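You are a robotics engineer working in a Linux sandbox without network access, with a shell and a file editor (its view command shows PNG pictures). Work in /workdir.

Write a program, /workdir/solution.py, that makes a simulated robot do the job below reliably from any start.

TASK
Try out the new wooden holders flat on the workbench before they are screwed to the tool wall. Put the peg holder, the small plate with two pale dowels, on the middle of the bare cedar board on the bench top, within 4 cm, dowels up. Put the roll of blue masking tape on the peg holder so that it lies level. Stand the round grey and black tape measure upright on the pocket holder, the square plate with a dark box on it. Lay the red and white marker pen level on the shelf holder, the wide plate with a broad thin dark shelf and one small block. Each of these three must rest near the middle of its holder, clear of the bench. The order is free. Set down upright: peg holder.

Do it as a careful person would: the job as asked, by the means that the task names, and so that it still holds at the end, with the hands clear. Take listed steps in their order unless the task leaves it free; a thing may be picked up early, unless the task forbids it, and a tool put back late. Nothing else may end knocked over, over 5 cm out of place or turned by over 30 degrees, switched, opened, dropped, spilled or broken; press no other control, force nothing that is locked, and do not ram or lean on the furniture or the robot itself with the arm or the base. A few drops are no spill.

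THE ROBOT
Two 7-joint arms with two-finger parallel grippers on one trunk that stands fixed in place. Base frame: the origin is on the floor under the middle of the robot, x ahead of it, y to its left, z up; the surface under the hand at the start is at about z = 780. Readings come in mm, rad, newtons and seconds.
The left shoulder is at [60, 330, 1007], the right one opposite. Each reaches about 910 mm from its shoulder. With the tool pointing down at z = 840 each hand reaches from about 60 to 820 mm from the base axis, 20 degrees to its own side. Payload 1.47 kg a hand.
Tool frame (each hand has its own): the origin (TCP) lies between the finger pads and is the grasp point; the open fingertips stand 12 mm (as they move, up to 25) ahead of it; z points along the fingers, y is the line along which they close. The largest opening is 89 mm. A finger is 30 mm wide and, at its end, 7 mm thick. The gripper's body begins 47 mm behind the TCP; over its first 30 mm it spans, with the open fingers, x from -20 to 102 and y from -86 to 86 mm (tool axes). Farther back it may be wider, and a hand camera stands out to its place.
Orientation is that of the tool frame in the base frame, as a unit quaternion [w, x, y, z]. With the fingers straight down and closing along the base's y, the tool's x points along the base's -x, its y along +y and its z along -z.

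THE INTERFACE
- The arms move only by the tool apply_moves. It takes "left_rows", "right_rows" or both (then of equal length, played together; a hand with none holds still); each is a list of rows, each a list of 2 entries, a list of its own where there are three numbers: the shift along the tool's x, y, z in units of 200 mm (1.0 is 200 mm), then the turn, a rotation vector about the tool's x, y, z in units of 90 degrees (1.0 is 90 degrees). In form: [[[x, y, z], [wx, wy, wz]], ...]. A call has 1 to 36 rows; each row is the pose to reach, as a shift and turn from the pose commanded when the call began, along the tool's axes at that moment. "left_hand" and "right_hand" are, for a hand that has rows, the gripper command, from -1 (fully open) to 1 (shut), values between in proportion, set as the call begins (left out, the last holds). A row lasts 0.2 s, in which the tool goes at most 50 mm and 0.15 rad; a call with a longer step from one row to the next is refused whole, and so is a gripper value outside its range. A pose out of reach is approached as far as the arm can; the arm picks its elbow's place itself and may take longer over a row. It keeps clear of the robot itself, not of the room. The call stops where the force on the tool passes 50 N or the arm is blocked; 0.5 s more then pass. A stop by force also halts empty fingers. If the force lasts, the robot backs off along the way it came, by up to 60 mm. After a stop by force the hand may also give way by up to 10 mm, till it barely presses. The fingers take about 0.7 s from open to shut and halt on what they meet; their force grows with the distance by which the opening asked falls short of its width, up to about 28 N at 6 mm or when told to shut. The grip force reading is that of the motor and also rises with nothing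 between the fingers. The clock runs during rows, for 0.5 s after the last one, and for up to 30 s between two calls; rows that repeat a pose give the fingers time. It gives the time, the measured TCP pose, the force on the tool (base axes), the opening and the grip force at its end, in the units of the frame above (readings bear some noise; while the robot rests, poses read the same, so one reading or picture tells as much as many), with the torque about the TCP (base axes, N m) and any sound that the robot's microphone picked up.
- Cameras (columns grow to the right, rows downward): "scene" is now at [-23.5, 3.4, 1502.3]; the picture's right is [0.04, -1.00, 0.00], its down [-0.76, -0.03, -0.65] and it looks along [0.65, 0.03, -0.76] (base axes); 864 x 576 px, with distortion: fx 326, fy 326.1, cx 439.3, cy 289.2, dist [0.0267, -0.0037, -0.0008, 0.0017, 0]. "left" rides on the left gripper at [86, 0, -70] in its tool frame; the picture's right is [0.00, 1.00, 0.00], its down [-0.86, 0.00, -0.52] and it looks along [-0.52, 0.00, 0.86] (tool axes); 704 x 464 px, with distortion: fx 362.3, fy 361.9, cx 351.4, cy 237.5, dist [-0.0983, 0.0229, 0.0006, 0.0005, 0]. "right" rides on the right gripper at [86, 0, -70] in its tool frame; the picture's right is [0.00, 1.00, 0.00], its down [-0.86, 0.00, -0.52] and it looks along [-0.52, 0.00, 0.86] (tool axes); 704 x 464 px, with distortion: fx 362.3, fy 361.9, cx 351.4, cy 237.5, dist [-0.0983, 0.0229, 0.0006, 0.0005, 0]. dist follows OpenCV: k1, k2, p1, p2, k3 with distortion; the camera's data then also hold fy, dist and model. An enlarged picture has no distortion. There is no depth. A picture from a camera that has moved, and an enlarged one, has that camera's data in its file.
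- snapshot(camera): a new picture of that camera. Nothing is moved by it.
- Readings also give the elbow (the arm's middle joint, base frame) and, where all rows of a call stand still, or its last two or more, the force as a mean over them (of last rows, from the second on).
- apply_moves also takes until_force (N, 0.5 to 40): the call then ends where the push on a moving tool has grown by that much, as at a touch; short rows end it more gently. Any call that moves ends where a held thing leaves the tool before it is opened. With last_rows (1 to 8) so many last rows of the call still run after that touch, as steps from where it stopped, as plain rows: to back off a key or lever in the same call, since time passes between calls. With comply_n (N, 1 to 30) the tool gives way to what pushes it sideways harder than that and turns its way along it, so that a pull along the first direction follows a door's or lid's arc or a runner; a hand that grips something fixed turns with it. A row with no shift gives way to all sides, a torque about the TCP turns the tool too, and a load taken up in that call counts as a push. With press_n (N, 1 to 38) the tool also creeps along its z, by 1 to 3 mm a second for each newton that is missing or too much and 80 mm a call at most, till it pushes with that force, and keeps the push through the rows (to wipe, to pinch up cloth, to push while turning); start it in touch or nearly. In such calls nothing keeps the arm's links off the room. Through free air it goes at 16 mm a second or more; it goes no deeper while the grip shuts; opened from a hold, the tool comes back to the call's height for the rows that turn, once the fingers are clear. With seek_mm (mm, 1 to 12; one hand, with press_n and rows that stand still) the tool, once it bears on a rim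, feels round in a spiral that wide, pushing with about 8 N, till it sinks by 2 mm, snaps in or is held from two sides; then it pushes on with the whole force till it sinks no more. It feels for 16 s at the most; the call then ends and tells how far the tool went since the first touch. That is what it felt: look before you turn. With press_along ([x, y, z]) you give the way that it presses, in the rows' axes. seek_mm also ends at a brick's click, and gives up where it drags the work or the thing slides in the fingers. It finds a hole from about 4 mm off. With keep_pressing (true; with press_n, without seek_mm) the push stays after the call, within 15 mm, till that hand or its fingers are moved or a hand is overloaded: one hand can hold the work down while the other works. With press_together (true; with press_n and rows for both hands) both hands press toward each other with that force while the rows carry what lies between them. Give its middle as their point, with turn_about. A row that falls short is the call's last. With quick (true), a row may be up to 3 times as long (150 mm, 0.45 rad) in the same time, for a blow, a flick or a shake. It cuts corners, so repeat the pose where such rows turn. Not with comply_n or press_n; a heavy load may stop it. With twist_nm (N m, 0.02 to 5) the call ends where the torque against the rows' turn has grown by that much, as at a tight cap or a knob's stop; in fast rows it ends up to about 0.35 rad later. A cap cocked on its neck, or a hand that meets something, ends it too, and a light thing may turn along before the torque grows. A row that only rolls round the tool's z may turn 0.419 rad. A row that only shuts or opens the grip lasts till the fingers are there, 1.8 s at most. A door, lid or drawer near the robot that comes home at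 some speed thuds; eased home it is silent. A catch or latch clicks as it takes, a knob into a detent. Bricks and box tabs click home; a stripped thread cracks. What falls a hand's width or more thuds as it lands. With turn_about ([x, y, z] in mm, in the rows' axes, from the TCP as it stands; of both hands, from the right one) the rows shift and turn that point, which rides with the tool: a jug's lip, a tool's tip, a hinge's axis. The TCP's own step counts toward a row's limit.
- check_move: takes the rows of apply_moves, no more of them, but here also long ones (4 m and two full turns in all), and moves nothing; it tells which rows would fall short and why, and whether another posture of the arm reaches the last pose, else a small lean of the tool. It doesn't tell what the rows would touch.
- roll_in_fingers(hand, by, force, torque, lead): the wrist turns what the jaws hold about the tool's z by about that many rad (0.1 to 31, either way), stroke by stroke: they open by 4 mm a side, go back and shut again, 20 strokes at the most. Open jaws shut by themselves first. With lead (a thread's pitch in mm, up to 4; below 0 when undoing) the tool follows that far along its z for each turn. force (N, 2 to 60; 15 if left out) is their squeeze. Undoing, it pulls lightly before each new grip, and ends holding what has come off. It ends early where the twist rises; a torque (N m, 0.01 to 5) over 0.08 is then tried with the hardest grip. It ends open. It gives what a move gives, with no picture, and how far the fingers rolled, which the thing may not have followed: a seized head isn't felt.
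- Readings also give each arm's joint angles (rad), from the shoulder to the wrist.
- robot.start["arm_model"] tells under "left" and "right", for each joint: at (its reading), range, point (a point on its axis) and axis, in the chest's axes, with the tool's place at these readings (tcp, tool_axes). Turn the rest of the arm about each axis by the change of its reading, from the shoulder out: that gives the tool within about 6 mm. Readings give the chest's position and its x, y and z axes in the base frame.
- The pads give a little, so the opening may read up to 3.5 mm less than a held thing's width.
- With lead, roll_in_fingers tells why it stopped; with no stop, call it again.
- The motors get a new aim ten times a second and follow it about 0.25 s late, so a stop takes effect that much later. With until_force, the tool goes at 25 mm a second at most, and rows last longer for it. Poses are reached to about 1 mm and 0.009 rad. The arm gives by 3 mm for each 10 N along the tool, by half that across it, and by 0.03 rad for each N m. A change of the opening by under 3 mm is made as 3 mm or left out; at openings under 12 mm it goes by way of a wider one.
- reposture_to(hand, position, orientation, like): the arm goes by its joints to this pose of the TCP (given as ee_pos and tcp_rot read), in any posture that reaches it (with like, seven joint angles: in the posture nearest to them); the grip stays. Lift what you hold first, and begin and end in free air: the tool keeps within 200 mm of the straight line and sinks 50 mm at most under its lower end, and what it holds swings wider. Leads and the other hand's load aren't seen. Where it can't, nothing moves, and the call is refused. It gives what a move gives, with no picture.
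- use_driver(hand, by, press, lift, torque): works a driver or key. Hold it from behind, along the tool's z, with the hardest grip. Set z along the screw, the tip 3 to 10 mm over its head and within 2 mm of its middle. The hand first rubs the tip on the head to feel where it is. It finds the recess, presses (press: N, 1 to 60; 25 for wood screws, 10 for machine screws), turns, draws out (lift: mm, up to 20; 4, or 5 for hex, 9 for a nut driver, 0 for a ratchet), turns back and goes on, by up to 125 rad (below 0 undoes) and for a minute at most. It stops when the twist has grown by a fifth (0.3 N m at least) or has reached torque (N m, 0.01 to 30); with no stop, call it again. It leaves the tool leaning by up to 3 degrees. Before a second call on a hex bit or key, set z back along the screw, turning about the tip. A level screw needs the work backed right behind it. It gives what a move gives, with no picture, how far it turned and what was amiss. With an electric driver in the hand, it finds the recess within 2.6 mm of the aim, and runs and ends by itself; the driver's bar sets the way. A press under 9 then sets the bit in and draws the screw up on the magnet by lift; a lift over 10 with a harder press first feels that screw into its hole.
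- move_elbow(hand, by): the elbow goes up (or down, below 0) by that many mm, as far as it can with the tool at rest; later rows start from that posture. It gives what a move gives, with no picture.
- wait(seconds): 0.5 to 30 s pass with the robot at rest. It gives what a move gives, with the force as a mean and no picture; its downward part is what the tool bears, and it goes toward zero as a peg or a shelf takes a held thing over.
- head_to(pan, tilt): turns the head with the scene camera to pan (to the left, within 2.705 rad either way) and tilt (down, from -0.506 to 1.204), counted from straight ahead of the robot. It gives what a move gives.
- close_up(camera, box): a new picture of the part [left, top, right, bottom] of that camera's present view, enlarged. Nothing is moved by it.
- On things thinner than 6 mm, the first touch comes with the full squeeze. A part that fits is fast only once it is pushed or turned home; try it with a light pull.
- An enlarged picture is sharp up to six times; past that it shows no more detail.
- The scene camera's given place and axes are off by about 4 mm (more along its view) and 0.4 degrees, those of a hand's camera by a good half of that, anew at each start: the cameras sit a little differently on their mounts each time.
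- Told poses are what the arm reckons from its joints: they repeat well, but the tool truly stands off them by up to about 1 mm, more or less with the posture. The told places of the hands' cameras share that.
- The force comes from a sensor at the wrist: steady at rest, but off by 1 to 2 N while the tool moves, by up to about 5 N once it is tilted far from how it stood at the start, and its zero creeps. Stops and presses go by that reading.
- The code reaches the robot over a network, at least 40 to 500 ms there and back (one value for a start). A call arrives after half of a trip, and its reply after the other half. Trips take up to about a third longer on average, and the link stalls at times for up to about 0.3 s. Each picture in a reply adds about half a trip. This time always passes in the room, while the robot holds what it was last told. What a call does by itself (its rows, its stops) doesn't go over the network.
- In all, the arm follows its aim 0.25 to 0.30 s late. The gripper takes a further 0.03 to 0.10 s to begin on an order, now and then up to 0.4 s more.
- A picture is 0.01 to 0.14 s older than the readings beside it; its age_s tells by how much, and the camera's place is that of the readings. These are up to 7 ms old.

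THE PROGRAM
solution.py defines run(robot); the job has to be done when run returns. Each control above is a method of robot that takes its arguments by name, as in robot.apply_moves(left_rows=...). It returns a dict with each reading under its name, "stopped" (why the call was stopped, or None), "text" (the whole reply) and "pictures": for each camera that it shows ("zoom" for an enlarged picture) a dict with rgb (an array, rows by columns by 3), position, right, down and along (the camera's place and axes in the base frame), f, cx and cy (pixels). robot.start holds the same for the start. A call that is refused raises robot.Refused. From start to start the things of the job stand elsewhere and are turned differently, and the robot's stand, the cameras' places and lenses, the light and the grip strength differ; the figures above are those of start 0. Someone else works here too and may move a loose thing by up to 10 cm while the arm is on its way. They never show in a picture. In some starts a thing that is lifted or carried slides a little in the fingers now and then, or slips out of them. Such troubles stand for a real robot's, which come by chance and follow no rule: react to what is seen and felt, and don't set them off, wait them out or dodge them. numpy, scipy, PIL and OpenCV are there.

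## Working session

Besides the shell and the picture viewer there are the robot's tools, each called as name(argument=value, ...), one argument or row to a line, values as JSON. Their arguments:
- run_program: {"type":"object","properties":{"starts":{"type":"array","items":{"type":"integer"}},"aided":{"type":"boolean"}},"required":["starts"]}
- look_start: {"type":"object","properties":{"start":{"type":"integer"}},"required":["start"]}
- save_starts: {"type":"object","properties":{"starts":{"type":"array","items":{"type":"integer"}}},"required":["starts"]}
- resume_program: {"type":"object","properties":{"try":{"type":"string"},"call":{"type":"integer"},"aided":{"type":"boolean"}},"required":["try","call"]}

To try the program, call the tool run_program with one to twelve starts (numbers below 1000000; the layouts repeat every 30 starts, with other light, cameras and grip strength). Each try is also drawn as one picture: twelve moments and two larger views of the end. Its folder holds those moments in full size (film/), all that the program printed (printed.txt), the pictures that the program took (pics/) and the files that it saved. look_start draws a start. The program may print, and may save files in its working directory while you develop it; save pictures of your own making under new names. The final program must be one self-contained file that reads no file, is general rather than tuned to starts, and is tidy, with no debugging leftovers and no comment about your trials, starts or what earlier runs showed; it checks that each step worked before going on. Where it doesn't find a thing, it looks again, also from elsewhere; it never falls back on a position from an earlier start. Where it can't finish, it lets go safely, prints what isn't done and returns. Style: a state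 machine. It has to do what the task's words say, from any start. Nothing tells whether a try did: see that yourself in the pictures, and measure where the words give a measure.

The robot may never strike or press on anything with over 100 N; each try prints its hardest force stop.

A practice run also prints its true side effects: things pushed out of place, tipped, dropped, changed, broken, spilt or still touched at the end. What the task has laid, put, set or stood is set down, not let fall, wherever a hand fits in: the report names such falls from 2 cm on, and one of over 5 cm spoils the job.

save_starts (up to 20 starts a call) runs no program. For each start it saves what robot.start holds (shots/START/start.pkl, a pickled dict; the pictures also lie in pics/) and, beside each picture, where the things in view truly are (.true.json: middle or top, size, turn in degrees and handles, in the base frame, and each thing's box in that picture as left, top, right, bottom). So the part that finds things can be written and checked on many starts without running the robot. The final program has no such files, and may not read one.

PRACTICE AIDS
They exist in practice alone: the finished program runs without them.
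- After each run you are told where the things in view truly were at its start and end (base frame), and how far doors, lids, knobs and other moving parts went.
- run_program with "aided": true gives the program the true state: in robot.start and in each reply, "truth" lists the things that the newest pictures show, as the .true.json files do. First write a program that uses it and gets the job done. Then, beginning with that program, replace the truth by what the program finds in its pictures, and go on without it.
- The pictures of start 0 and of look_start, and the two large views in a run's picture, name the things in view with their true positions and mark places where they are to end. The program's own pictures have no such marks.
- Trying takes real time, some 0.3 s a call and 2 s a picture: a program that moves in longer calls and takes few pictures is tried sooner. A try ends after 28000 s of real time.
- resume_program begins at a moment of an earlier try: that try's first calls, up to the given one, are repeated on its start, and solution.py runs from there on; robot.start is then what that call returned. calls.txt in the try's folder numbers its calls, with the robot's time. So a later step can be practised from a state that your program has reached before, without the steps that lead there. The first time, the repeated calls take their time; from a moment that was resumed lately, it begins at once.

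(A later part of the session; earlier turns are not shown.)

View /workdir/v/m0.png

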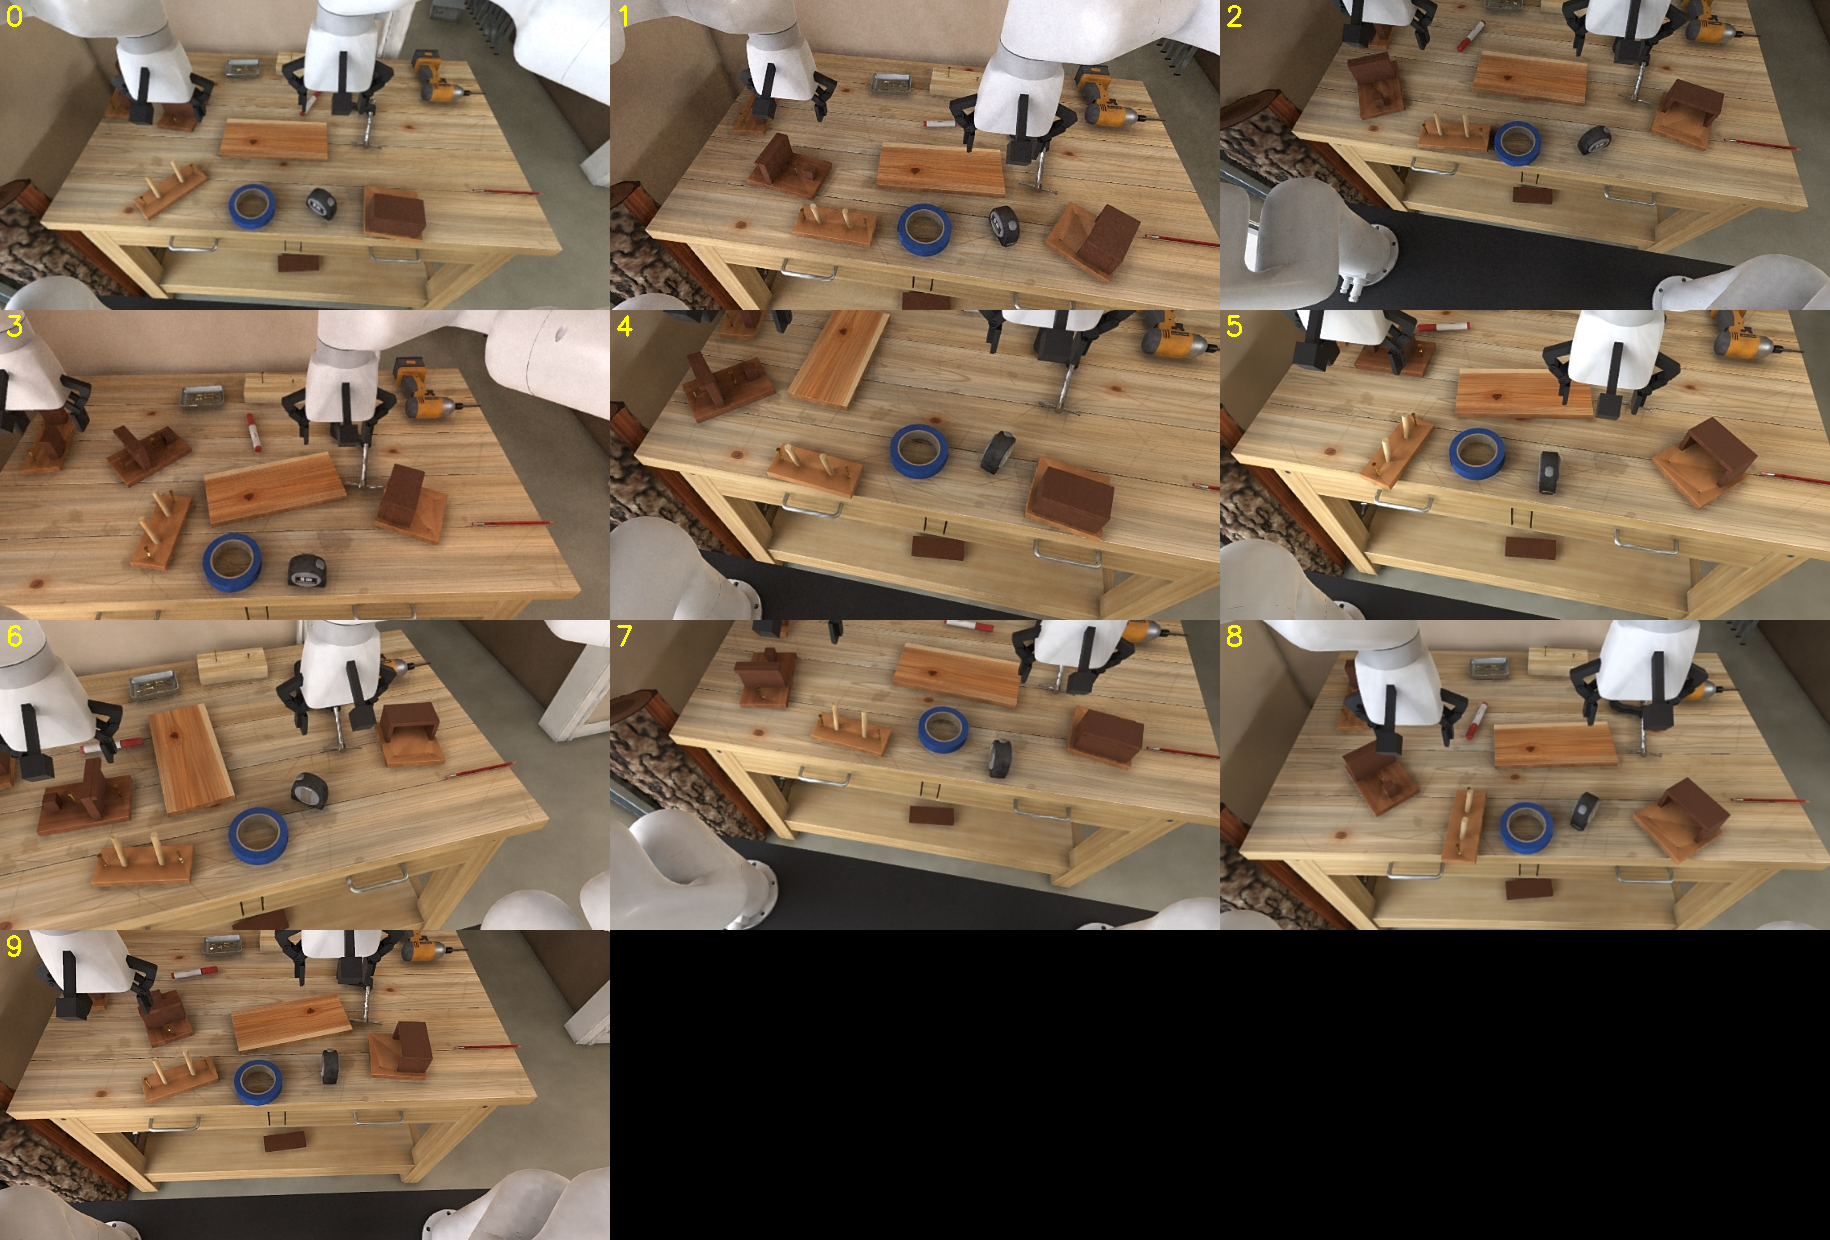

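```bash
cd /workdir; mkdir -p dev; cat > dev/base.py <<'E'
import numpy as np, pickle, time
from scipy.spatial.transform import Rotation as Rot
def q2R(q): return Rot.from_quat([q[1],q[2],q[3],q[0]]).as_matrix()
def R2q(R):
    q=Rot.from_matrix(R).as_quat(); return [float(q[3]),float(q[0]),float(q[1]),float(q[2])]
def Rz(a): return Rot.from_rotvec([0,0,a]).as_matrix()
def Ry(a): return Rot.from_rotvec([0,a,0]).as_matrix()
def Rx(a): return Rot.from_rotvec([a,0,0]).as_matrix()
DOWN=np.diag([-1.,1,-1])
class Bot:
    def __init__(s,robot):
        s.r=robot; s.st=dict(robot.start); s.log=[]
    def upd(s,rep):
        s.st.update(rep); return rep
    def pose(s,h): return np.array(s.st[h+'_ee_pos']),q2R(s.st[h+'_tcp_rot'])
    def rows(s,h,p,R,step=45,ang=0.14):
        p0,R0=s.pose(h)
        d=R0.T@(np.array(p)-p0); w=Rot.from_matrix(R0.T@R).as_rotvec()
        n=int(max(1,np.ceil(np.linalg.norm(d)/step),np.ceil(np.linalg.norm(w)/ang)))
        return [[(d*(i+1)/n/200).tolist(),(w*(i+1)/n/(np.pi/2)).tolist()] for i in range(n)]
    def move(s,h,p,R,grip=None,step=45,**kw):
        rows=s.rows(h,p,R,step)[:36]
        a={h+'_rows':rows}
        if grip is not None: a[h+'_hand']=grip
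        rep=s.upd(s.r.apply_moves(**a,**kw))
        p1,R1=s.pose(h)
        print('move',h,np.round(p),'err',np.round(p1-p,1),np.round(Rot.from_matrix(R1@R.T).as_rotvec(),3),rep['stopped'],list(rep.get('pictures',{})),rep[h+'_joint angles'],rep[h+'_ft_force'])
        return rep
    def lookpose(s,target,az,el,dist):
        # camera looks at target along azimuth az (heading of view), elevation el below horizontal
        R=Rz(az)@Ry(-(np.radians(58.8)-el))@DOWN
        along=R@np.array([-0.518,0,0.8554])
        c=np.array(target)-along*dist
        return c-R@np.array([86,0,-70.]),R
E
cat > dev/ex1.py <<'E'
def run(robot):
    b=Bot(robot)
    T={t['name']:t for t in robot.start['truth']}
    print(robot.start['truth'])
    pics=[]
    def shot(cam,tag,box=None):
        t=time.time()
        rep=robot.snapshot(camera=cam) if box is None else robot.close_up(camera=cam,box=box)
        for k,p in rep['pictures'].items(): pics.append((tag,k,p,rep.get('truth')))
        print('shot',tag,list(rep.keys()),[(k,p['rgb'].shape) for k,p in rep['pictures'].items()],time.time()-t)
    def view(h,name,az,el,dist,z=815):
        c=np.array(T[name]['centre']);c[2]=z
        p,R=b.lookpose(c,np.radians(az),np.radians(el),dist)
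        print(name,az,el,p)
        p0,R0=b.pose(h)
        if p[2]<905: print('low');return
        rep=b.move(h,p,R)
        shot(h,(name,az,el))
        shot(h,(name,az,el,'z'),[176,116,528,348])
    rep=b.move('right',[400,-300,1080],DOWN); print(rep['text'])
    for name in ('peg holder','shelf holder'):
        for az,el,d in ((0,88,260),(-80,80,260),(-80,45,290),(0,45,290),(60,45,290)):
            view('left',name,az,el,d)
    b.move('left',[400,400,1080],DOWN)
    for name,L in (('pocket holder',((0,88,280),(58,45,290),(-32,45,290),(-100,45,290))),('tape measure',((0,88,260),(24,45,290),(100,45,290))),('masking tape',((30,88,260),(30,50,280))),('marker pen',((20,50,280),(20,70,240)))):
        for az,el,d in L: view('right',name,az,el,d)
    pickle.dump(pics,open('pics.pkl','wb'))
E
cat dev/base.py dev/ex1.py > solution.py
```

```text
(no output)
```

run_program(
  starts=[1],
  aided=true,
)

```text
start 1: the program ran to its end; ended at 71 s after 65 calls; force stops 0; side effects: none; picture: runs/002_start1/film.png
truly, at the start (base frame, mm): peg holder middle [372.0, 210.0, 826.0], turned 89.0 degrees; cedar offcut middle [564.0, -2.0, 788.0], turned -87.0 degrees; masking tape middle [389.0, 19.0, 792.0], turned -172.0 degrees; tape measure middle [416.0, -146.0, 813.0], turned -156.0 degrees; pocket holder middle [419.0, -319.0, 818.0], turned -32.0 degrees; marker pen middle [724.0, -12.0, 789.0], turned -81.0 degrees; shelf holder middle [496.0, 356.0, 823.0], turned -9.0 degrees; wood screw middle [493.0, 338.0, 809.0], turned 28.0 degrees; wood screw middle [374.0, 278.0, 809.0], turned 126.0 degrees; wood screw middle [506.0, 421.0, 809.0], turned -9.0 degrees; wood screw middle [370.0, 142.0, 809.0], turned 89.0 degrees;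 wood screw middle [636.0, 536.0, 809.0], turned -47.0 degrees; left bench drawer middle [525.0, 272.0, 645.0], slid to 0.0 (shut 0.0, open 360.0); clamp screw middle [610.0, -247.0, 793.0], turned to -0.0 degrees (shut 0.0, open 360.0); clamp holder middle [707.0, 525.0, 825.0], turned -84.0 degrees
truly, at the end (base frame, mm): peg holder middle [372.0, 210.0, 826.0], turned 89.0 degrees; cedar offcut middle [564.0, -2.0, 788.0], turned -87.0 degrees; masking tape middle [389.0, 19.0, 792.0], turned -172.0 degrees; tape measure middle [416.0, -146.0, 813.0], turned -156.0 degrees; pocket holder middle [419.0, -319.0, 818.0], turned -32.0 degrees; marker pen middle [724.0, -12.0, 789.0], turned -81.0 degrees; shelf holder middle [496.0, 356.0, 823.0], turned -9.0 degrees; wood screw middle [895.0, 0.0, 831.0], turned -80.0 degrees; large c-clamp middle [773.0, -240.0, 793.0], turned -102.0 degrees; clamp screw middle [610.0, -247.0, 793.0], turned to -0.0 degrees (shut 0.0, open 360.0); pine block middle [892.0, -40.0, 799.0], turned -93.0 degrees; wood screw middle [493.0, 338.0, 809.0], turned 28.0 degrees; wood screw middle [374.0, 278.0, 809.0], turned 126.0 degrees; clamp pad middle [719.0, -270.0, 793.0], slid to -0.0 (shut -18.0, open 120.0); wood screw middle [846.0, 143.0, 787.0], turned 14.0 degrees; wood screw middle [870.0, 144.0, 787.0], turned 7.0 degrees
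truly, parts that move: left bench drawer slides from 0 (shut) to 360 (open) mm: 0 at the start, 0 to 0 on the way, 0 at the end; clamp screw turns from 0 (shut) to 360 (open) degrees: -0 at the start, -0 to -0 on the way, -0 at the end; clamp pad slides from -18 (shut) to 120 (open) mm: -0 at the start, -0 to -0 on the way, -0 at the end; right bench drawer slides from 0 (shut) to 360 (open) mm: 0 at the start, 0 to 0 on the way, 0 at the end
9.24817263  972.60737804]
move right [ 434. -249.  973.] err [-39.8  22.   -0.5] [ 0.002  0.009 -0.461] None [] [2.189, -2.019, -0.74, 2.384, -1.293, 2.211, -3.065] [0.4, -0.4, -0.2]
shot ('tape measure', 100, 45) ['stopped', 'text', 'taken', 'truth', 'pictures'] [('right', (464, 704, 3))] 1.2811970710754395
shot ('tape measure', 100, 45, 'z') ['stopped', 'text', '1.92 times; it has an f, cx and cy of its own', 'truth', 'pictures'] [('zoom', (461, 704, 3))] 0.9278600215911865
masking tape 30 88 [416.58976523  34.92895838 971.78582447]
move right [417.  35. 972.] err [ -1.1 -20.5  -0.2] [ 0.044 -0.041  0.053] None [] [3.065, -1.073, -1.6, 1.302, -0.764, 2.011, -2.393] [-0.5, 0.7, 1.2]
shot ('masking tape', 30, 88) ['stopped', 'text', 'taken', 'truth', 'pictures'] [('right', (464, 704, 3))] 0.9126842021942139
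shot ('masking tape', 30, 88, 'z') ['stopped', 'text', '1.92 times; it has an f, cx and cy of its own', 'truth', 'pictures'] [('zoom', (461, 704, 3))] 0.8915424346923828
masking tape 30 50 [316.01316409 -23.13896936 973.48428562]
move right [316. -23. 973.] err [-0.1 -0.8 -0.5] [-0.001 -0.004 -0.002] None [] [2.361, -1.042, -1.073, 2.321, -1.007, 1.464, -1.991] [0.2, -0.6, -0.1]
shot ('masking tape', 30, 50) ['stopped', 'text', 'taken', 'truth', 'pictures'] [('right', (464, 704, 3))] 1.2053077220916748
shot ('masking tape', 30, 50, 'z') ['stopped', 'text', '1.92 times; it has an f, cx and cy of its own', 'truth', 'pictures'] [('zoom', (461, 704, 3))] 0.8763589859008789
marker pen 20 50 [644.80464289 -40.82475268 973.48428562]
move right [645. -41. 973.] err [-0.   0.9 -1.6] [-0.003  0.011  0.004] None [] [2.84, -1.1, -1.609, 1.272, -1.19, 1.555, -2.513] [0.2, 0.1, -0.3]
shot ('marker pen', 20, 50) ['stopped', 'text', 'taken', 'truth', 'pictures'] [('right', (464, 704, 3))] 0.8406836986541748
shot ('marker pen', 20, 50, 'z') ['stopped', 'text', '1.92 times; it has an f, cx and cy of its own', 'truth', 'pictures'] [('zoom', (461, 704, 3))] 0.8674449920654297
marker pen 20 70 [713.37107026 -15.86861405 955.16236904]
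move right [713. -16. 955.] err [-47.8 -17.9  12.9] [ 0.088 -0.233  0.003] None [] [3.056, -1.138, -1.691, 0.932, -1.173, 1.686, -2.642] [-0.1, -0.2, -0.1]
shot ('marker pen', 20, 70) ['stopped', 'text', 'taken', 'truth', 'pictures'] [('right', (464, 704, 3))] 1.1099262237548828
shot ('marker pen', 20, 70, 'z') ['stopped', 'text', '1.92 times; it has an f, cx and cy of its own', 'truth', 'pictures'] [('zoom', (461, 704, 3))] 0.9578139781951904
```

```bash
cd /workdir; ls runs/002_start1 runs/002_start1/pics | head -80; head -c 7000 runs/002_start1/printed.txt | tail -c 5500 | grep -v ^shot
```

```text
runs/002_start1:
calls.txt
film
film.png
pics
pics.pkl
printed.txt
solution.py

runs/002_start1/pics:
000_left.json
000_left.png
000_right.json
000_right.png
000_scene.json
000_scene.png
003_left.json
003_left.png
004_zoom.json
004_zoom.png
007_left.json
007_left.png
008_zoom.json
008_zoom.png
010_left.json
010_left.png
011_zoom.json
011_zoom.png
014_left.json
014_left.png
015_zoom.json
015_zoom.png
017_left.json
017_left.png
018_zoom.json
018_zoom.png
021_left.json
021_left.png
022_zoom.json
022_zoom.png
024_left.json
024_left.png
025_zoom.json
025_zoom.png
027_left.json
027_left.png
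029_zoom.json
029_zoom.png
031_left.json
031_left.png
032_zoom.json
032_zoom.png
035_left.json
035_left.png
036_zoom.json
036_zoom.png
040_right.json
040_right.png
041_zoom.json
041_zoom.png
043_right.json
043_right.png
044_zoom.json
044_zoom.png
047_right.json
047_right.png
048_zoom.json
048_zoom.png
050_right.json
050_right.png
051_zoom.json
051_zoom.png
054_right.json
054_right.png
055_zoom.json
055_zoom.png
057_right.json
057_right.png
058_zoom.json
058_zoom.png
': 89.0, 'tilt': 0, 'foot_top_z': [788.0, 830.0]}, {'name': 'wood screw', 'centre': [636.0, 536.0, 809.0], 'size': [9.0, 9.0, 42.0], 'yaw': -47.0, 'tilt': 0, 'foot_top_z': [788.0, 830.0]}, {'name': 'left bench drawer', 'centre': [525.0, 272.0, 645.0], 'handles': [[300.0, 273.0, 672.0]], 'moves': 'slides', 'axis': [-1.0, 0.0, 0.0], 'now': 0.0, 'shut_open': [0.0, 360.0]}, {'name': 'clamp screw', 'centre': [610.0, -247.0, 793.0], 'handles': [[530.0, -258.0, 793.0]], 'moves': 'turns', 'axis': [0.98, -0.21, 0.0], 'pivot': [723.0, -271.0, 793.0], 'now': -0.0, 'shut_open': [0.0, 360.0]}, {'name': 'clamp holder', 'centre': [707.0, 525.0, 825.0], 'size': [85.0, 200.0, 91.0], 'yaw': -84.0, 'tilt': 0, 'foot_top_z': [780.0, 871.0]}]
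move right [ 400 -300 1080] err [-0.3 -0.1 -0.5] [0.004 0.    0.   ] None [] [0.63, -0.52, -0.408, 2.157, -0.195, 1.468, -2.852] [-0.1, -0.2, 0.3]
clock: 1.7
left_ee_pos: [456.7, 279.1, 1038.0]
left_tcp_rot: [-0.001, 0.002, 1.0, 0.002]
left_ft_force: [-0.2, 0.1, -0.3]
left_moment: [0.0, -0.03, 0.0]
left_finger_gap: 88.8
left_finger_force: 0.1
left_joint angles: [0.948, -0.36, -0.698, 2.105, -0.241, 1.328, -2.805]
left_elbow: [49.0, 403.1, 1294.9]
right_ee_pos: [399.7, -300.1, 1079.5]
right_tcp_rot: [0.0, 0.0, 1.0, 0.002]
right_ft_force: [-0.1, -0.2, 0.3]
right_moment: [0.03, -0.01, -0.01]
right_finger_gap: 88.8
right_finger_force: 0.0
right_joint angles: [0.63, -0.52, -0.408, 2.157, -0.195, 1.468, -2.852]
right_elbow: [-11.8, -408.0, 1284.8]
right joints allow a turn about the tool's z of: [6.283, -1.396]
chest position: [-0.0, 0.1, 1006.9]
chest axes: [[1.0, 0.0, 0.0], [0.0, 1.0, -0.0001], [0.0, 0.0001, 1.0]]
head pan, tilt: [0.145, 0.819]
peg holder 0 88 [403.85791677 210.         971.78582447]
move left [404. 210. 972.] err [-0.1  0.7  0.5] [ 0.003 -0.    -0.003] None [] [1.007, 0.079, -0.777, 1.944, 0.157, 1.642, -2.955] [0.6, 1.6, -0.7]
peg holder -80 80 [373.6891641  200.42027437 974.69376067]
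move left [374. 200. 975.] err [ 0.1 -1.5 -0.3] [-0.009 -0.001  0.001] None [] [-0.815, 1.29, 2.073, 2.142, -1.019, 2.173, -3.06] [-0.6, 0.9, -1.1]
peg holder -80 45 [353.79456146 313.24817263 972.60737804]
move left [354. 313. 973.] err [  4.2 -30.6   1.4] [0.17  0.031 0.004] None [] [-0.866, 2.056, 2.555, 2.382, -1.169, 2.512, -3.06] [0.1, 0.1, 0.0]
peg holder 0 45 [267.15905789 210.         972.60737804]
move left [267. 210. 973.] err [25.2 19.2  1. ] [ 0.03   0.04  -0.381] None [] [-0.997, 1.887, 2.503, 2.662, -1.065, 2.224, -1.895] [0.1, -0.8, -0.1]
peg holder 60 45 [319.57952894 119.20508077 972.60737804]
move left [320. 119. 973.] err [ 0.3 -0.  -1. ] [ 0.009 -0.004  0.   ] None [] [-0.822, 1.115, 2.135, 2.327, -0.974, 1.845, -0.456] [-0.8, 0.0, -0.8]
shelf holder 0 88 [527.85791677 356.         971.78582447]
move left [528. 356. 972.] err [-0.9  1.  -1.3] [-0.01   0.006  0.001] None [] [-0.803, 1.436, 1.981, 1.302, -1.148, 2.409, -2.37] [0.7, 1.4, -0.6]
shelf holder -80 80 [497.6891641  346.42027437 974.69376067]
move left [498. 346. 975.] err [ 9.4  3.6 -3.8] [0.037 0.047 0.531] None [] [-0.726, 1.651, 2.238, 1.656, -1.529, 2.662, -3.061] [-0.2, 1.6, -0.8]
shelf holder -80 45 [477.79456146 459.24817263 972.60737804]
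move left [478. 459. 973.] err [  29.5 -109.    -1.7] [0.596 0.31  0.505] None [] [-0.728, 1.649, 2.236, 1.655, -1.529, 2.662, -3.061] [0.0, 1.4, -1.0]
```

```bash
cd /workdir; cat > dev/mont.py <<'E'
import cv2,numpy as np,sys
def mont(files,out,cols=3,w=704,h=464):
    ims=[]
    for f in files:
        im=cv2.imread(f) if isinstance(f,str) else f
        s=min(w/im.shape[1],h/im.shape[0]); im=cv2.resize(im,None,fx=s,fy=s,interpolation=cv2.INTER_AREA)
        c=np.zeros((h,w,3),np.uint8); c[:im.shape[0],:im.shape[1]]=im[:h,:w]
        if isinstance(f,str): cv2.putText(c,f.split('/')[-1][:-4],(4,16),0,0.55,(0,255,255),2)
        ims.append(c)
    while len(ims)%cols: ims.append(ims[0]*0)
    cv2.imwrite(out,np.vstack([np.hstack(ims[i:i+cols]) for i in range(0,len(ims),cols)]))
if __name__=='__main__':
    mont(sys.argv[3:],sys.argv[1],int(sys.argv[2]))
E
cd runs/002_start1/pics; python3 ../../../dev/mont.py /workdir/v/a.png 2 004_zoom.png 008_zoom.png 015_zoom.png 018_zoom.png;  python3 ../../../dev/mont.py /workdir/v/b.png 2 022_zoom.png 025_zoom.png 032_zoom.png 036_zoom.png; ls *zoom.png
```

```text
004_zoom.png
008_zoom.png
011_zoom.png
015_zoom.png
018_zoom.png
022_zoom.png
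025_zoom.png
029_zoom.png
032_zoom.png
036_zoom.png
041_zoom.png
044_zoom.png
048_zoom.png
051_zoom.png
055_zoom.png
058_zoom.png
062_zoom.png
065_zoom.png
069_zoom.png
072_zoom.png
076_zoom.png
```

View /workdir/v/a.png

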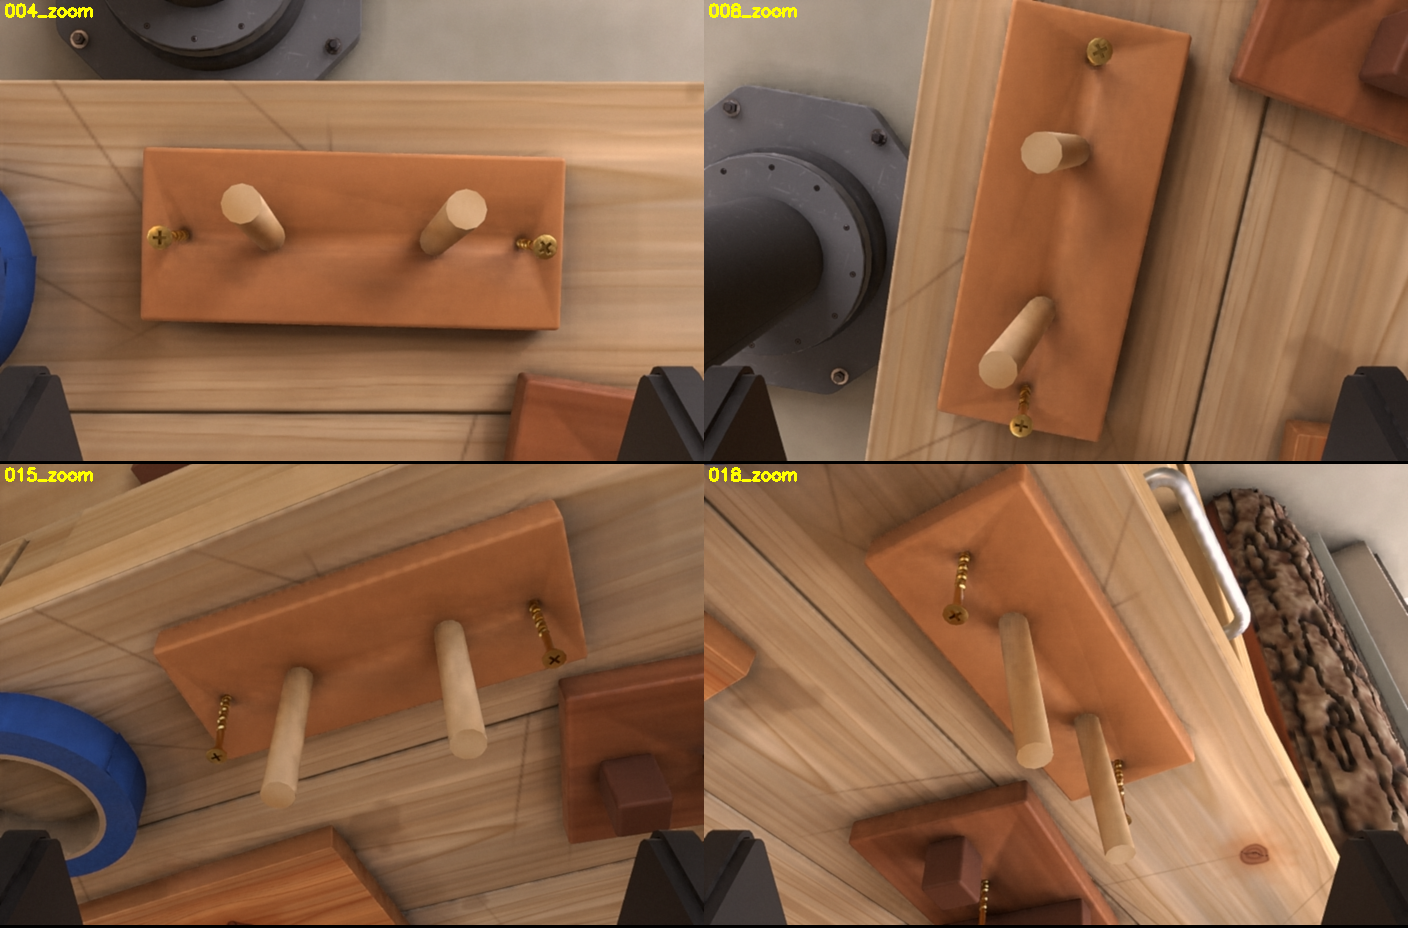

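View /workdir/v/b.png

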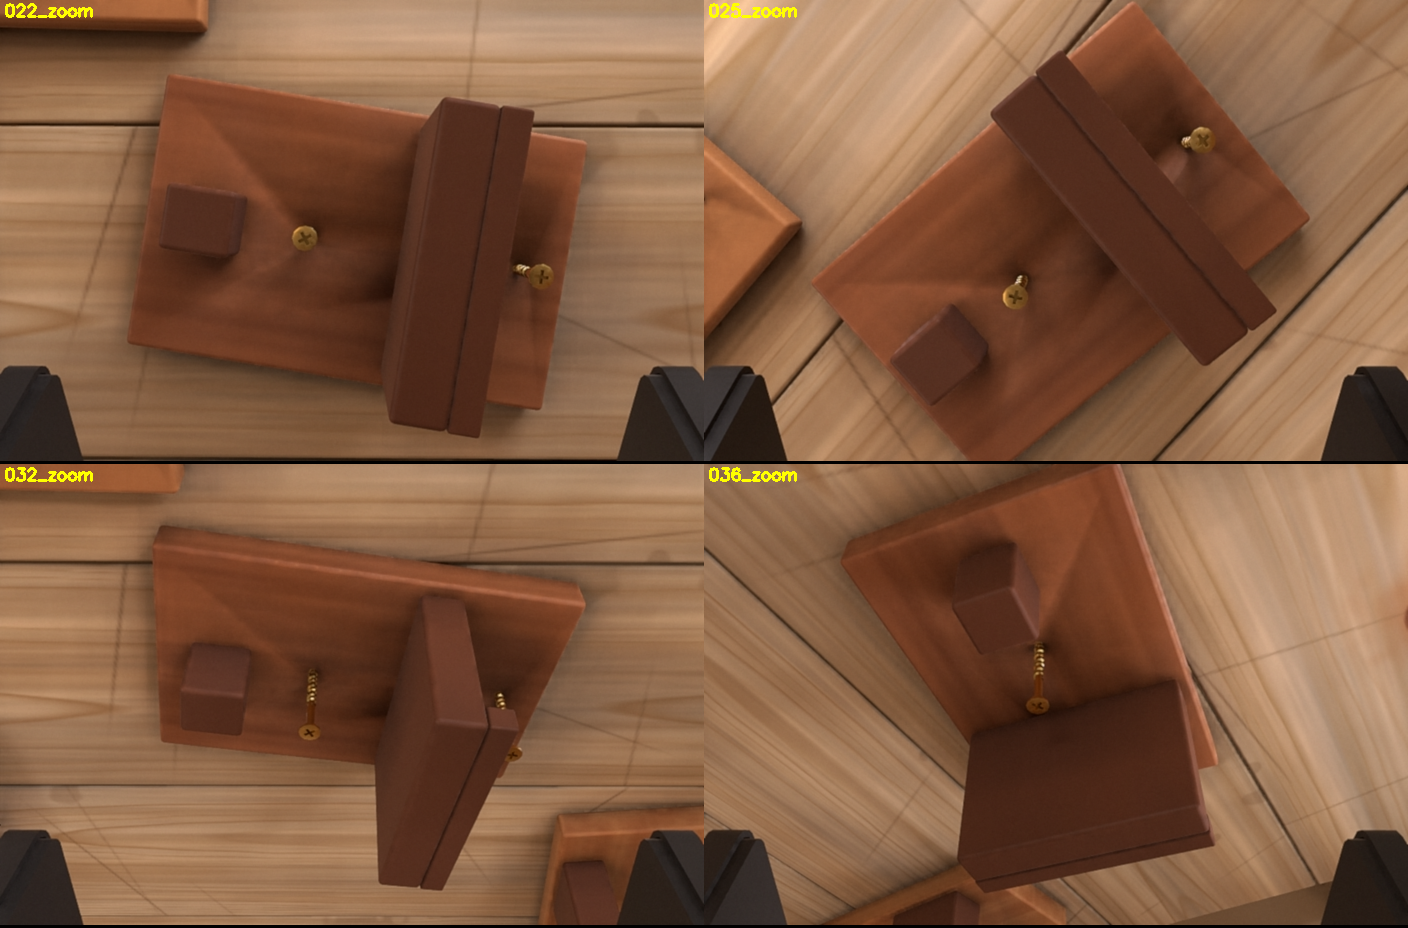

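```bash
cd /workdir/runs/002_start1/pics; python3 ../../../dev/mont.py /workdir/v/a.png 3 041_zoom.png 044_zoom.png 048_zoom.png 051_zoom.png 055_zoom.png 058_zoom.png 062_zoom.png 065_zoom.png 069_zoom.png 072_zoom.png 076_zoom.png 071_right.png
```

```text
(no output)
```

View /workdir/v/a.png

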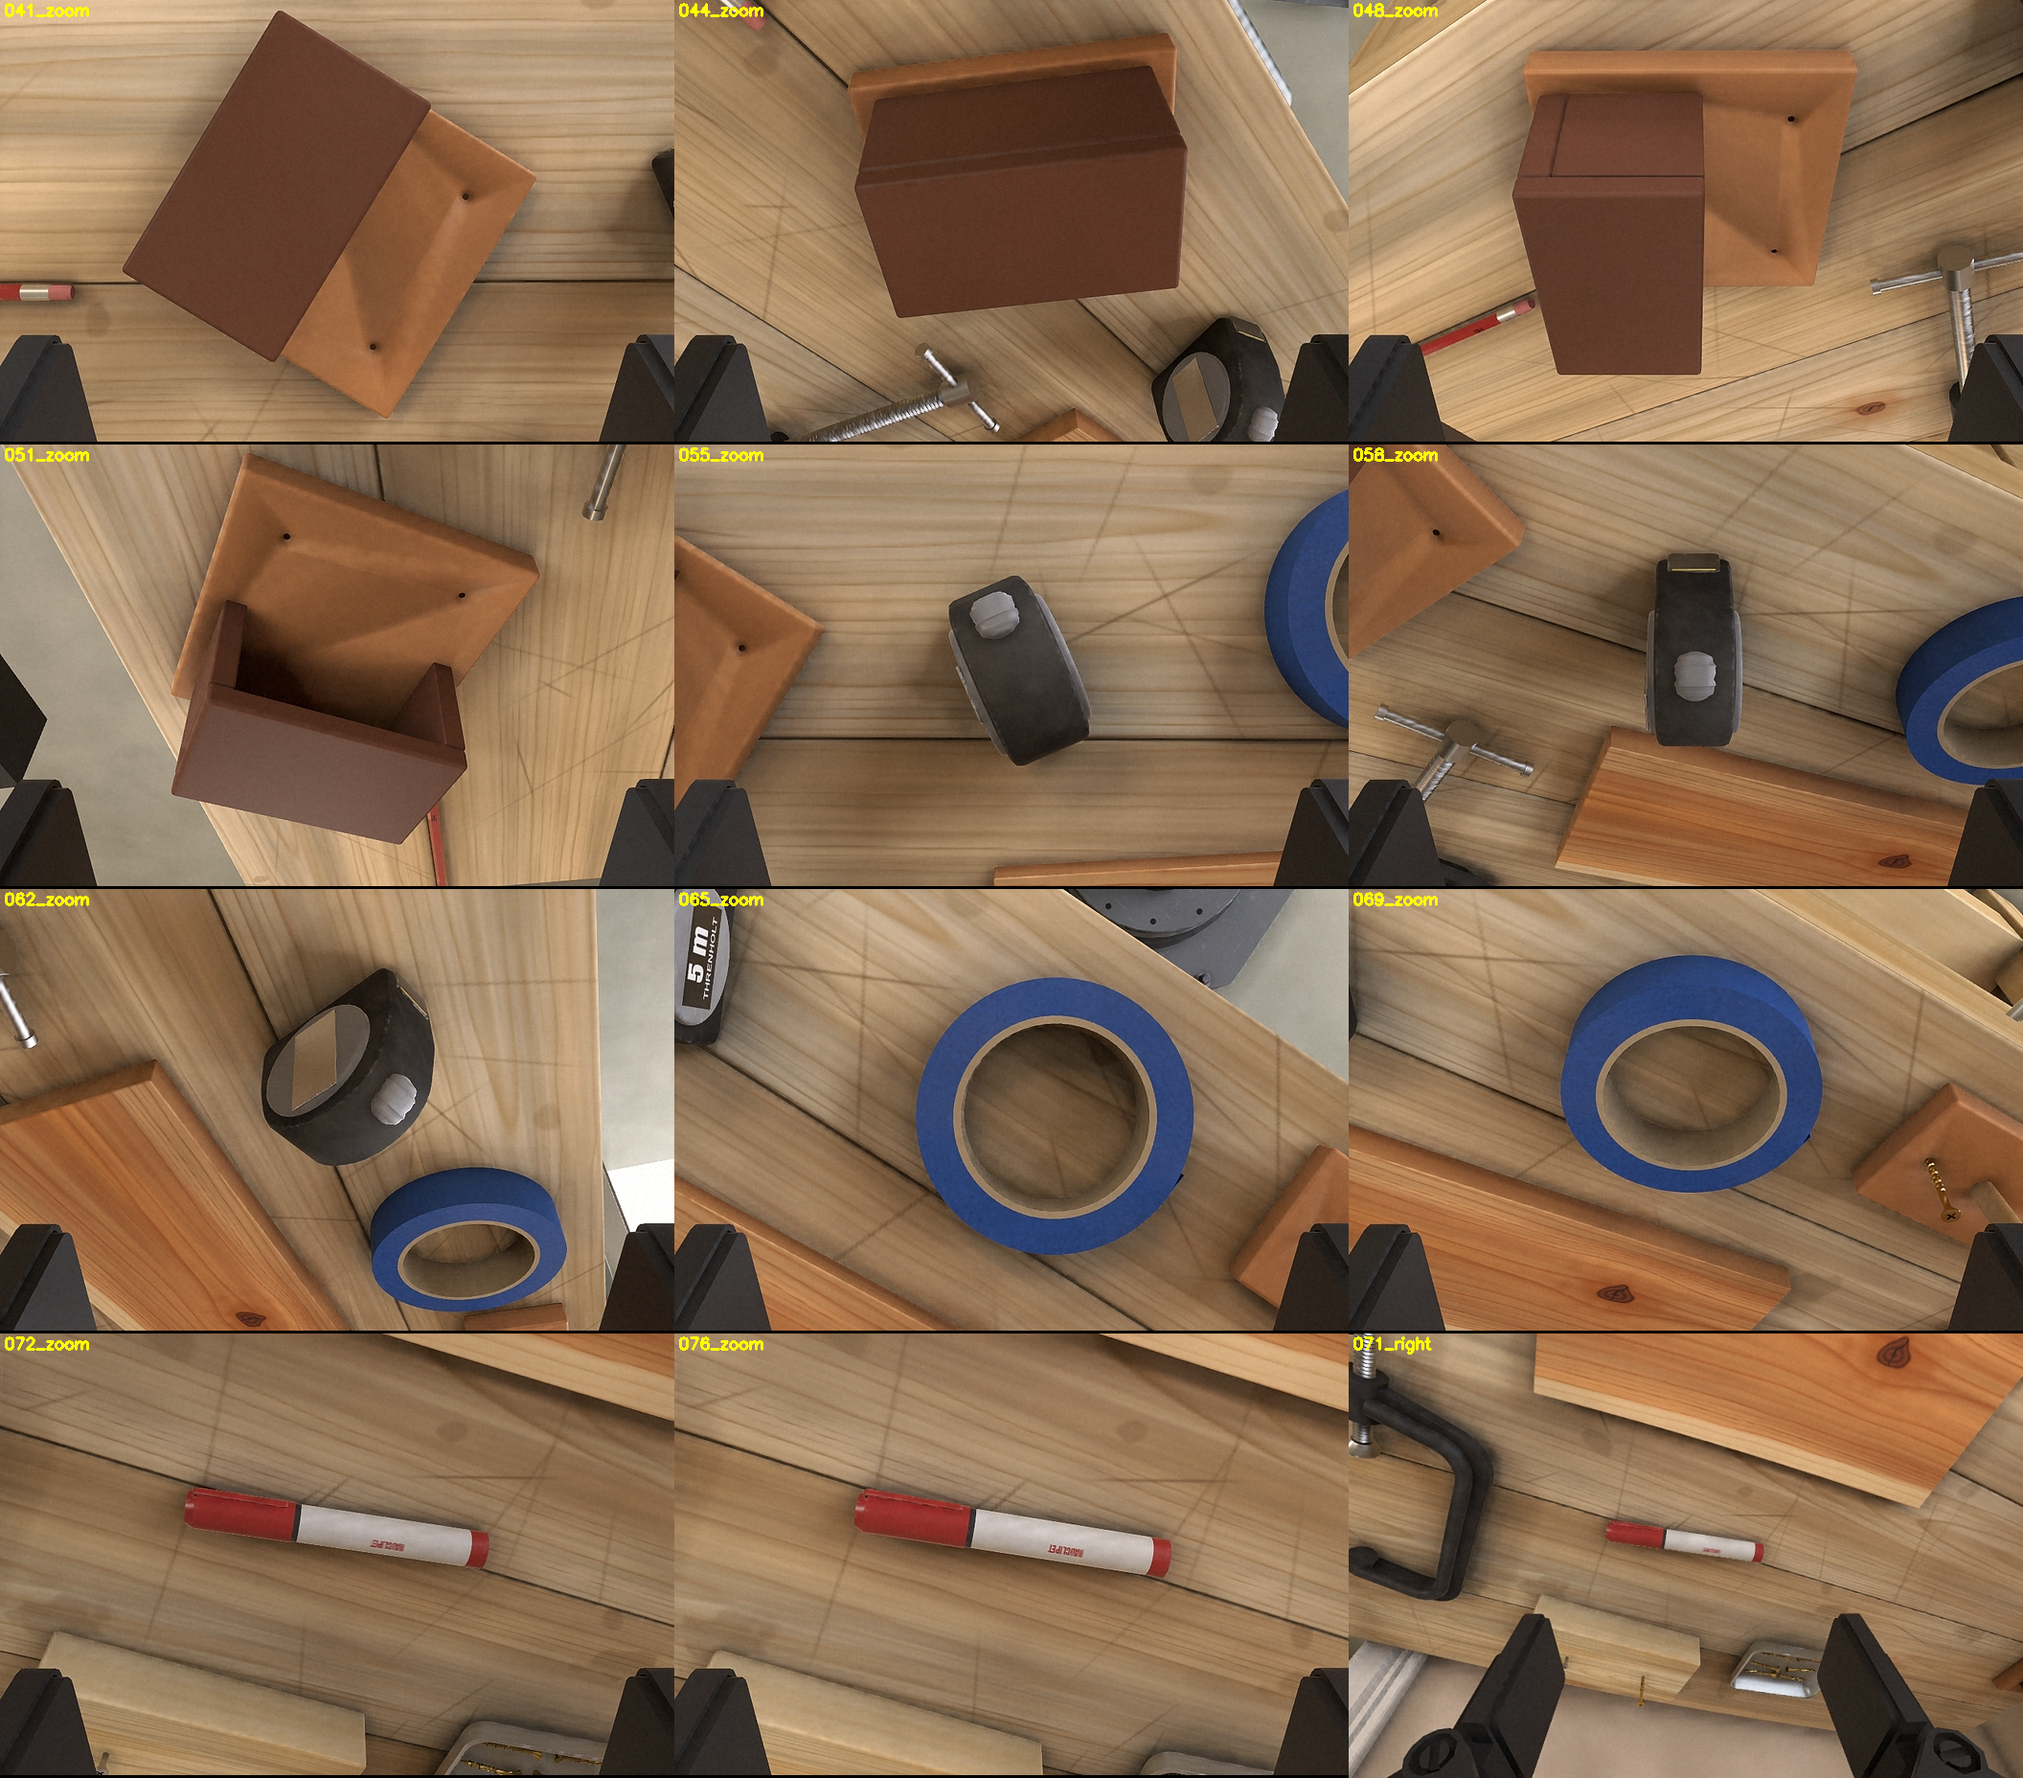

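```bash
cd /workdir; cat > dev/cam.py <<'E'
import numpy as np, json, cv2
class Cam:
    def __init__(s,p):
        s.c=np.array(p['position'],float); s.R=np.array([p['right'],p['down'],p['along']],float)
        u,_,vt=np.linalg.svd(s.R); s.R=u@vt
        s.K=np.array([[p['f'],0,p['cx']],[0,p.get('fy',p['f']),p['cy']],[0,0,1.]])
        s.d=np.array(p.get('dist',np.zeros(5)) if p.get('dist') is not None else np.zeros(5),float)
        s.rgb=p.get('rgb')
    def proj(s,P):
        P=np.asarray(P,float); q=(P-s.c)@s.R.T
        x=q[...,0]/q[...,2]; y=q[...,1]/q[...,2]; r=x*x+y*y; k1,k2,p1,p2,k3=s.d
        g=1+k1*r+k2*r*r+k3*r**3
        return np.stack([(x*g+2*p1*x*y+p2*(r+2*x*x))*s.K[0,0]+s.K[0,2],(y*g+p1*(r+2*y*y)+2*p2*x*y)*s.K[1,1]+s.K[1,2]],-1)
    def ray(s,uv):
        n=cv2.undistortPoints(np.array(uv,float).reshape(-1,1,2),s.K,s.d).reshape(-1,2)
        d=np.c_[n,np.ones(len(n))]@s.R
        return d/np.linalg.norm(d,axis=1,keepdims=True)
    def onz(s,uv,z):
        d=s.ray(uv); return s.c+d*((z-s.c[2])/d[:,2])[:,None]
def load(f):
    p=json.load(open(f+'.json')); p['rgb']=cv2.imread(f+'.png')[...,::-1]; return Cam(p)
def tri(obs):
    A=np.zeros((3,3));b=np.zeros(3)
    for c,uv in obs:
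        d=c.ray(uv)[0]; M=np.eye(3)-np.outer(d,d); A+=M;b+=M@c.c
    P=np.linalg.solve(A,b)
    return P,[round(float(np.linalg.norm(c.proj(P)-uv)),1) for c,uv in obs]
E
cat > dev/meas.py <<'E'
from cam import *
np.set_printoptions(precision=1,suppress=True)
D='/workdir/runs/002_start1/pics/'
L=lambda n:load(D+n+'_zoom')
a,b,c,d=[L(n) for n in('004','008','015','018')]
print(open(D+'004_zoom.json').read())
def loc(P,cx,cy,yaw):
    y=np.radians(yaw);q=P-[cx,cy,780]
    return np.array([q[0]*np.cos(y)+q[1]*np.sin(y),-q[0]*np.sin(y)+q[1]*np.cos(y),q[2]])
def T(name,obs,fr):
    P,e=tri(obs);print(name,P,loc(P,*fr),e)
fr=(372,210,89)
o=lambda x,y,i:(x-704*(i%2),y-464*(i//2))
T('dowel top -',[(a,(240,203)),(b,o(998,369,1)),(c,o(278,796,2)),(d,o(1118,853,3))],fr)
T('dowel top +',[(a,(467,209)),(b,o(1041,152,1)),(c,o(469,743,2)),(d,o(1035,755,3))],fr)
T('screw -',[(a,(159,237)),(b,o(1021,426,1)),(c,o(217,756,2))],fr)
T('screw +',[(a,(546,246)),(b,o(1099,51,1)),(c,o(554,659,2)),(d,o(955,615,3))],fr)
T('corner',[(a,(564,160)),(b,o(1014,0,1)),(c,o(561,514,2)),(d,o(867,563,3))],fr)
T('corner',[(a,(144,148)),(b,o(939,410,1)),(c,o(157,650,2))],fr)
for uv in [(144,148),(564,160),(559,329),(141,318),(270,236),(435,240)]: print(loc(a.onz(uv,796)[0],*fr))
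print('dowel dia',np.linalg.norm(a.onz((221,203),871)-a.onz((259,203),871)),np.linalg.norm(a.onz((448,209),871)-a.onz((487,209),871)))
a,b,c,d=[L(n) for n in('022','025','032','036')]
fr=(496,356,-9)
T('screw',[(a,(304,238)),(b,o(1015,296,1)),(c,o(309,733,2)),(d,o(1037,705,3))],fr)
T('screw2',[(a,(541,276)),(b,o(1203,139,1))],fr)
for uv in [(168,74),(586,142),(541,409),(128,343)]: print('plate',loc(a.onz(uv,796)[0],*fr))
T('shelf c1',[(a,(443,98)),(b,o(992,113,1)),(c,o(437,722,2))],fr)
T('shelf c2',[(a,(391,422)),(b,o(1204,365,1)),(c,o(379,884,2))],fr)
T('lip c1',[(a,(534,111)),(b,o(1062,51,1)),(c,o(517,729,2))],fr)
T('lip c2',[(a,(479,437)),(b,o(1277,314,1)),(c,o(441,890,2))],fr)
for uv in [(443,98),(391,422),(534,111),(479,437),(500,106),(446,431)]: print('shelftop',loc(a.onz(uv,866)[0],*fr))
T('block',[(a,(167,184)),(b,o(890,358,1)),(c,o(182,690,2))],fr)
T('block',[(a,(160,246)),(b,o(934,405,1)),(c,o(182,731,2))],fr)
T('block',[(a,(237,257)),(b,o(982,362,1)),(c,o(243,736,2))],fr)
for uv in [(424,597),(464,602)]: print('shelf foot',loc(c.onz(o(*uv,2),796)[0],*fr))
T('lip low',[(c,o(516,712,2)),(c,o(516,712,2))][:1]+[(a,(533,113))],fr)
s=2112/2044
o=lambda x,y,i:(x*s-704*(i%3),y*s-464*(i//3))
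a,b,c,d=[L(n) for n in('041','044','048','051')]
fr=(419,-319,-32)
for uv in [(282,10),(436,105),(277,366),(123,273)]: print('box',loc(a.onz(o(*uv,0),856)[0],*fr))
for uv in [(543,180),(390,422)]: print('plate',loc(a.onz(o(*uv,0),796)[0],*fr))
a=L('065')
for uv in [(926,1127),(964,1127),(973,1127),(1160,1127),(1169,1127),(1207,1127),(1066,987),(1066,1267)]: print('tape',a.onz(o(*uv,7),805)[0], np.linalg.norm(a.onz(o(*uv,7),805)[0][:2]-[389,19]))
E
cd dev; python3 meas.py
```

```text
{"position": [362.2, 209.8, 1074.8], "right": [0.0038, 1.0, 0.0041], "down": [0.9994, -0.004, 0.0335], "along": [0.0336, 0.0039, -0.9994], "f": 694.8, "cx": 351.0, "cy": 241.7, "age_s": 0.02}
dowel top - [350.7 188.5 896.5] [-21.9  20.9 116.5] [38.3, 35.7, 38.5, 46.5]
dowel top + [371.5 237.7 842.7] [27.6  1.  62.7] [51.2, 36.7, 39.3, 65.3]
screw - [369.4 143.5 832.2] [-66.5   1.4  52.2] [2.9, 3.1, 0.9]
screw + [397.  264.6 765.9] [ 55.  -24.  -14.1] [89.8, 68.5, 69.4, 150.3]
corner [359.8 254.2 794.2] [43.9 13.  14.2] [118.1, 120.8, 126.4, 301.0]
corner [335.4 128.8 796.8] [-81.9  35.2  16.8] [3.8, 4.0, 3.2]
[-82.2  36.8  16. ]
[85.7 34.3 16. ]
[ 85.3 -33.7  16. ]
[-83.2 -31.4  16. ]
[-31.6   2.3  16. ]
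[34.6  1.6 16. ]
dowel dia 11.117449987510502 11.44371310121869
screw [492.9 339.1 831. ] [ -0.4 -17.2  51. ] [0.3, 2.6, 0.9, 2.6]
screw2 [506.1 422.8 826.3] [-0.5 67.6 46.3] [0.7, 0.7]
plate [-54.7 -83.   16. ]
plate [-54.4  84.9  16. ]
plate [53.7 85.1 16. ]
plate [ 53.8 -82.8  16. ]
shelf c1 [450.2 383.1 866.2] [-49.4  19.6  86.2] [1.7, 0.8, 1.0]
shelf c2 [546.4 367.7 867. ] [47.9 19.5 87. ] [1.7, 1.8, 0.3]
lip c1 [454.1 409.7 865.8] [-49.8  46.5  85.8] [0.2, 0.3, 0.2]
lip c2 [551.4 393.8 867. ] [48.8 46.  87. ] [0.6, 1.8, 0.9]
shelftop [-49.2  19.2  86. ]
shelftop [48.7 19.5 86. ]
shelftop [-49.7  46.4  86. ]
shelftop [49.  46.4 86. ]
shelftop [-49.6  36.3  86. ]
shelftop [48.8 36.3 86. ]
block [473.5 291.  826.7] [-12.1 -67.7  46.7] [2.7, 1.9, 1.2]
block [496.  287.9 826.9] [ 10.7 -67.3  46.9] [0.8, 1.4, 0.5]
block [499.3 313.1 826.9] [ 10.  -41.9  46.9] [5.4, 2.6, 2.5]
shelf foot [-47.8  21.7  16. ]
shelf foot [-47.9  37.9  16. ]
lip low [453.7 410.9 858.5] [-50.4  47.6  78.5] [0.9, 1.0]
box [-56.2 -59.2  76. ]
box [-56.6   4.4  76. ]
box [51.8  5.4 76. ]
box [ 52.4 -58.5  76. ]
plate [-66.4  64.7  16. ]
plate [61.3 64.5 16. ]
tape [415.5 -28.6 805. ] 54.43974187157199
tape [407.3 -15.9 805. ] 39.42741504909274
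tape [405.3 -12.9 805. ] 35.87316711743969
tape [364.6  49.6 805. ] 39.12561303872685
tape [362.7  52.6 805. ] 42.72214781583084
tape [354.3  65.4 805. ] 57.94842771882428
tape [339.3 -12.2 805. ] 58.660075523297785
tape [432.8  49.6 805. ] 53.396254964839144
```

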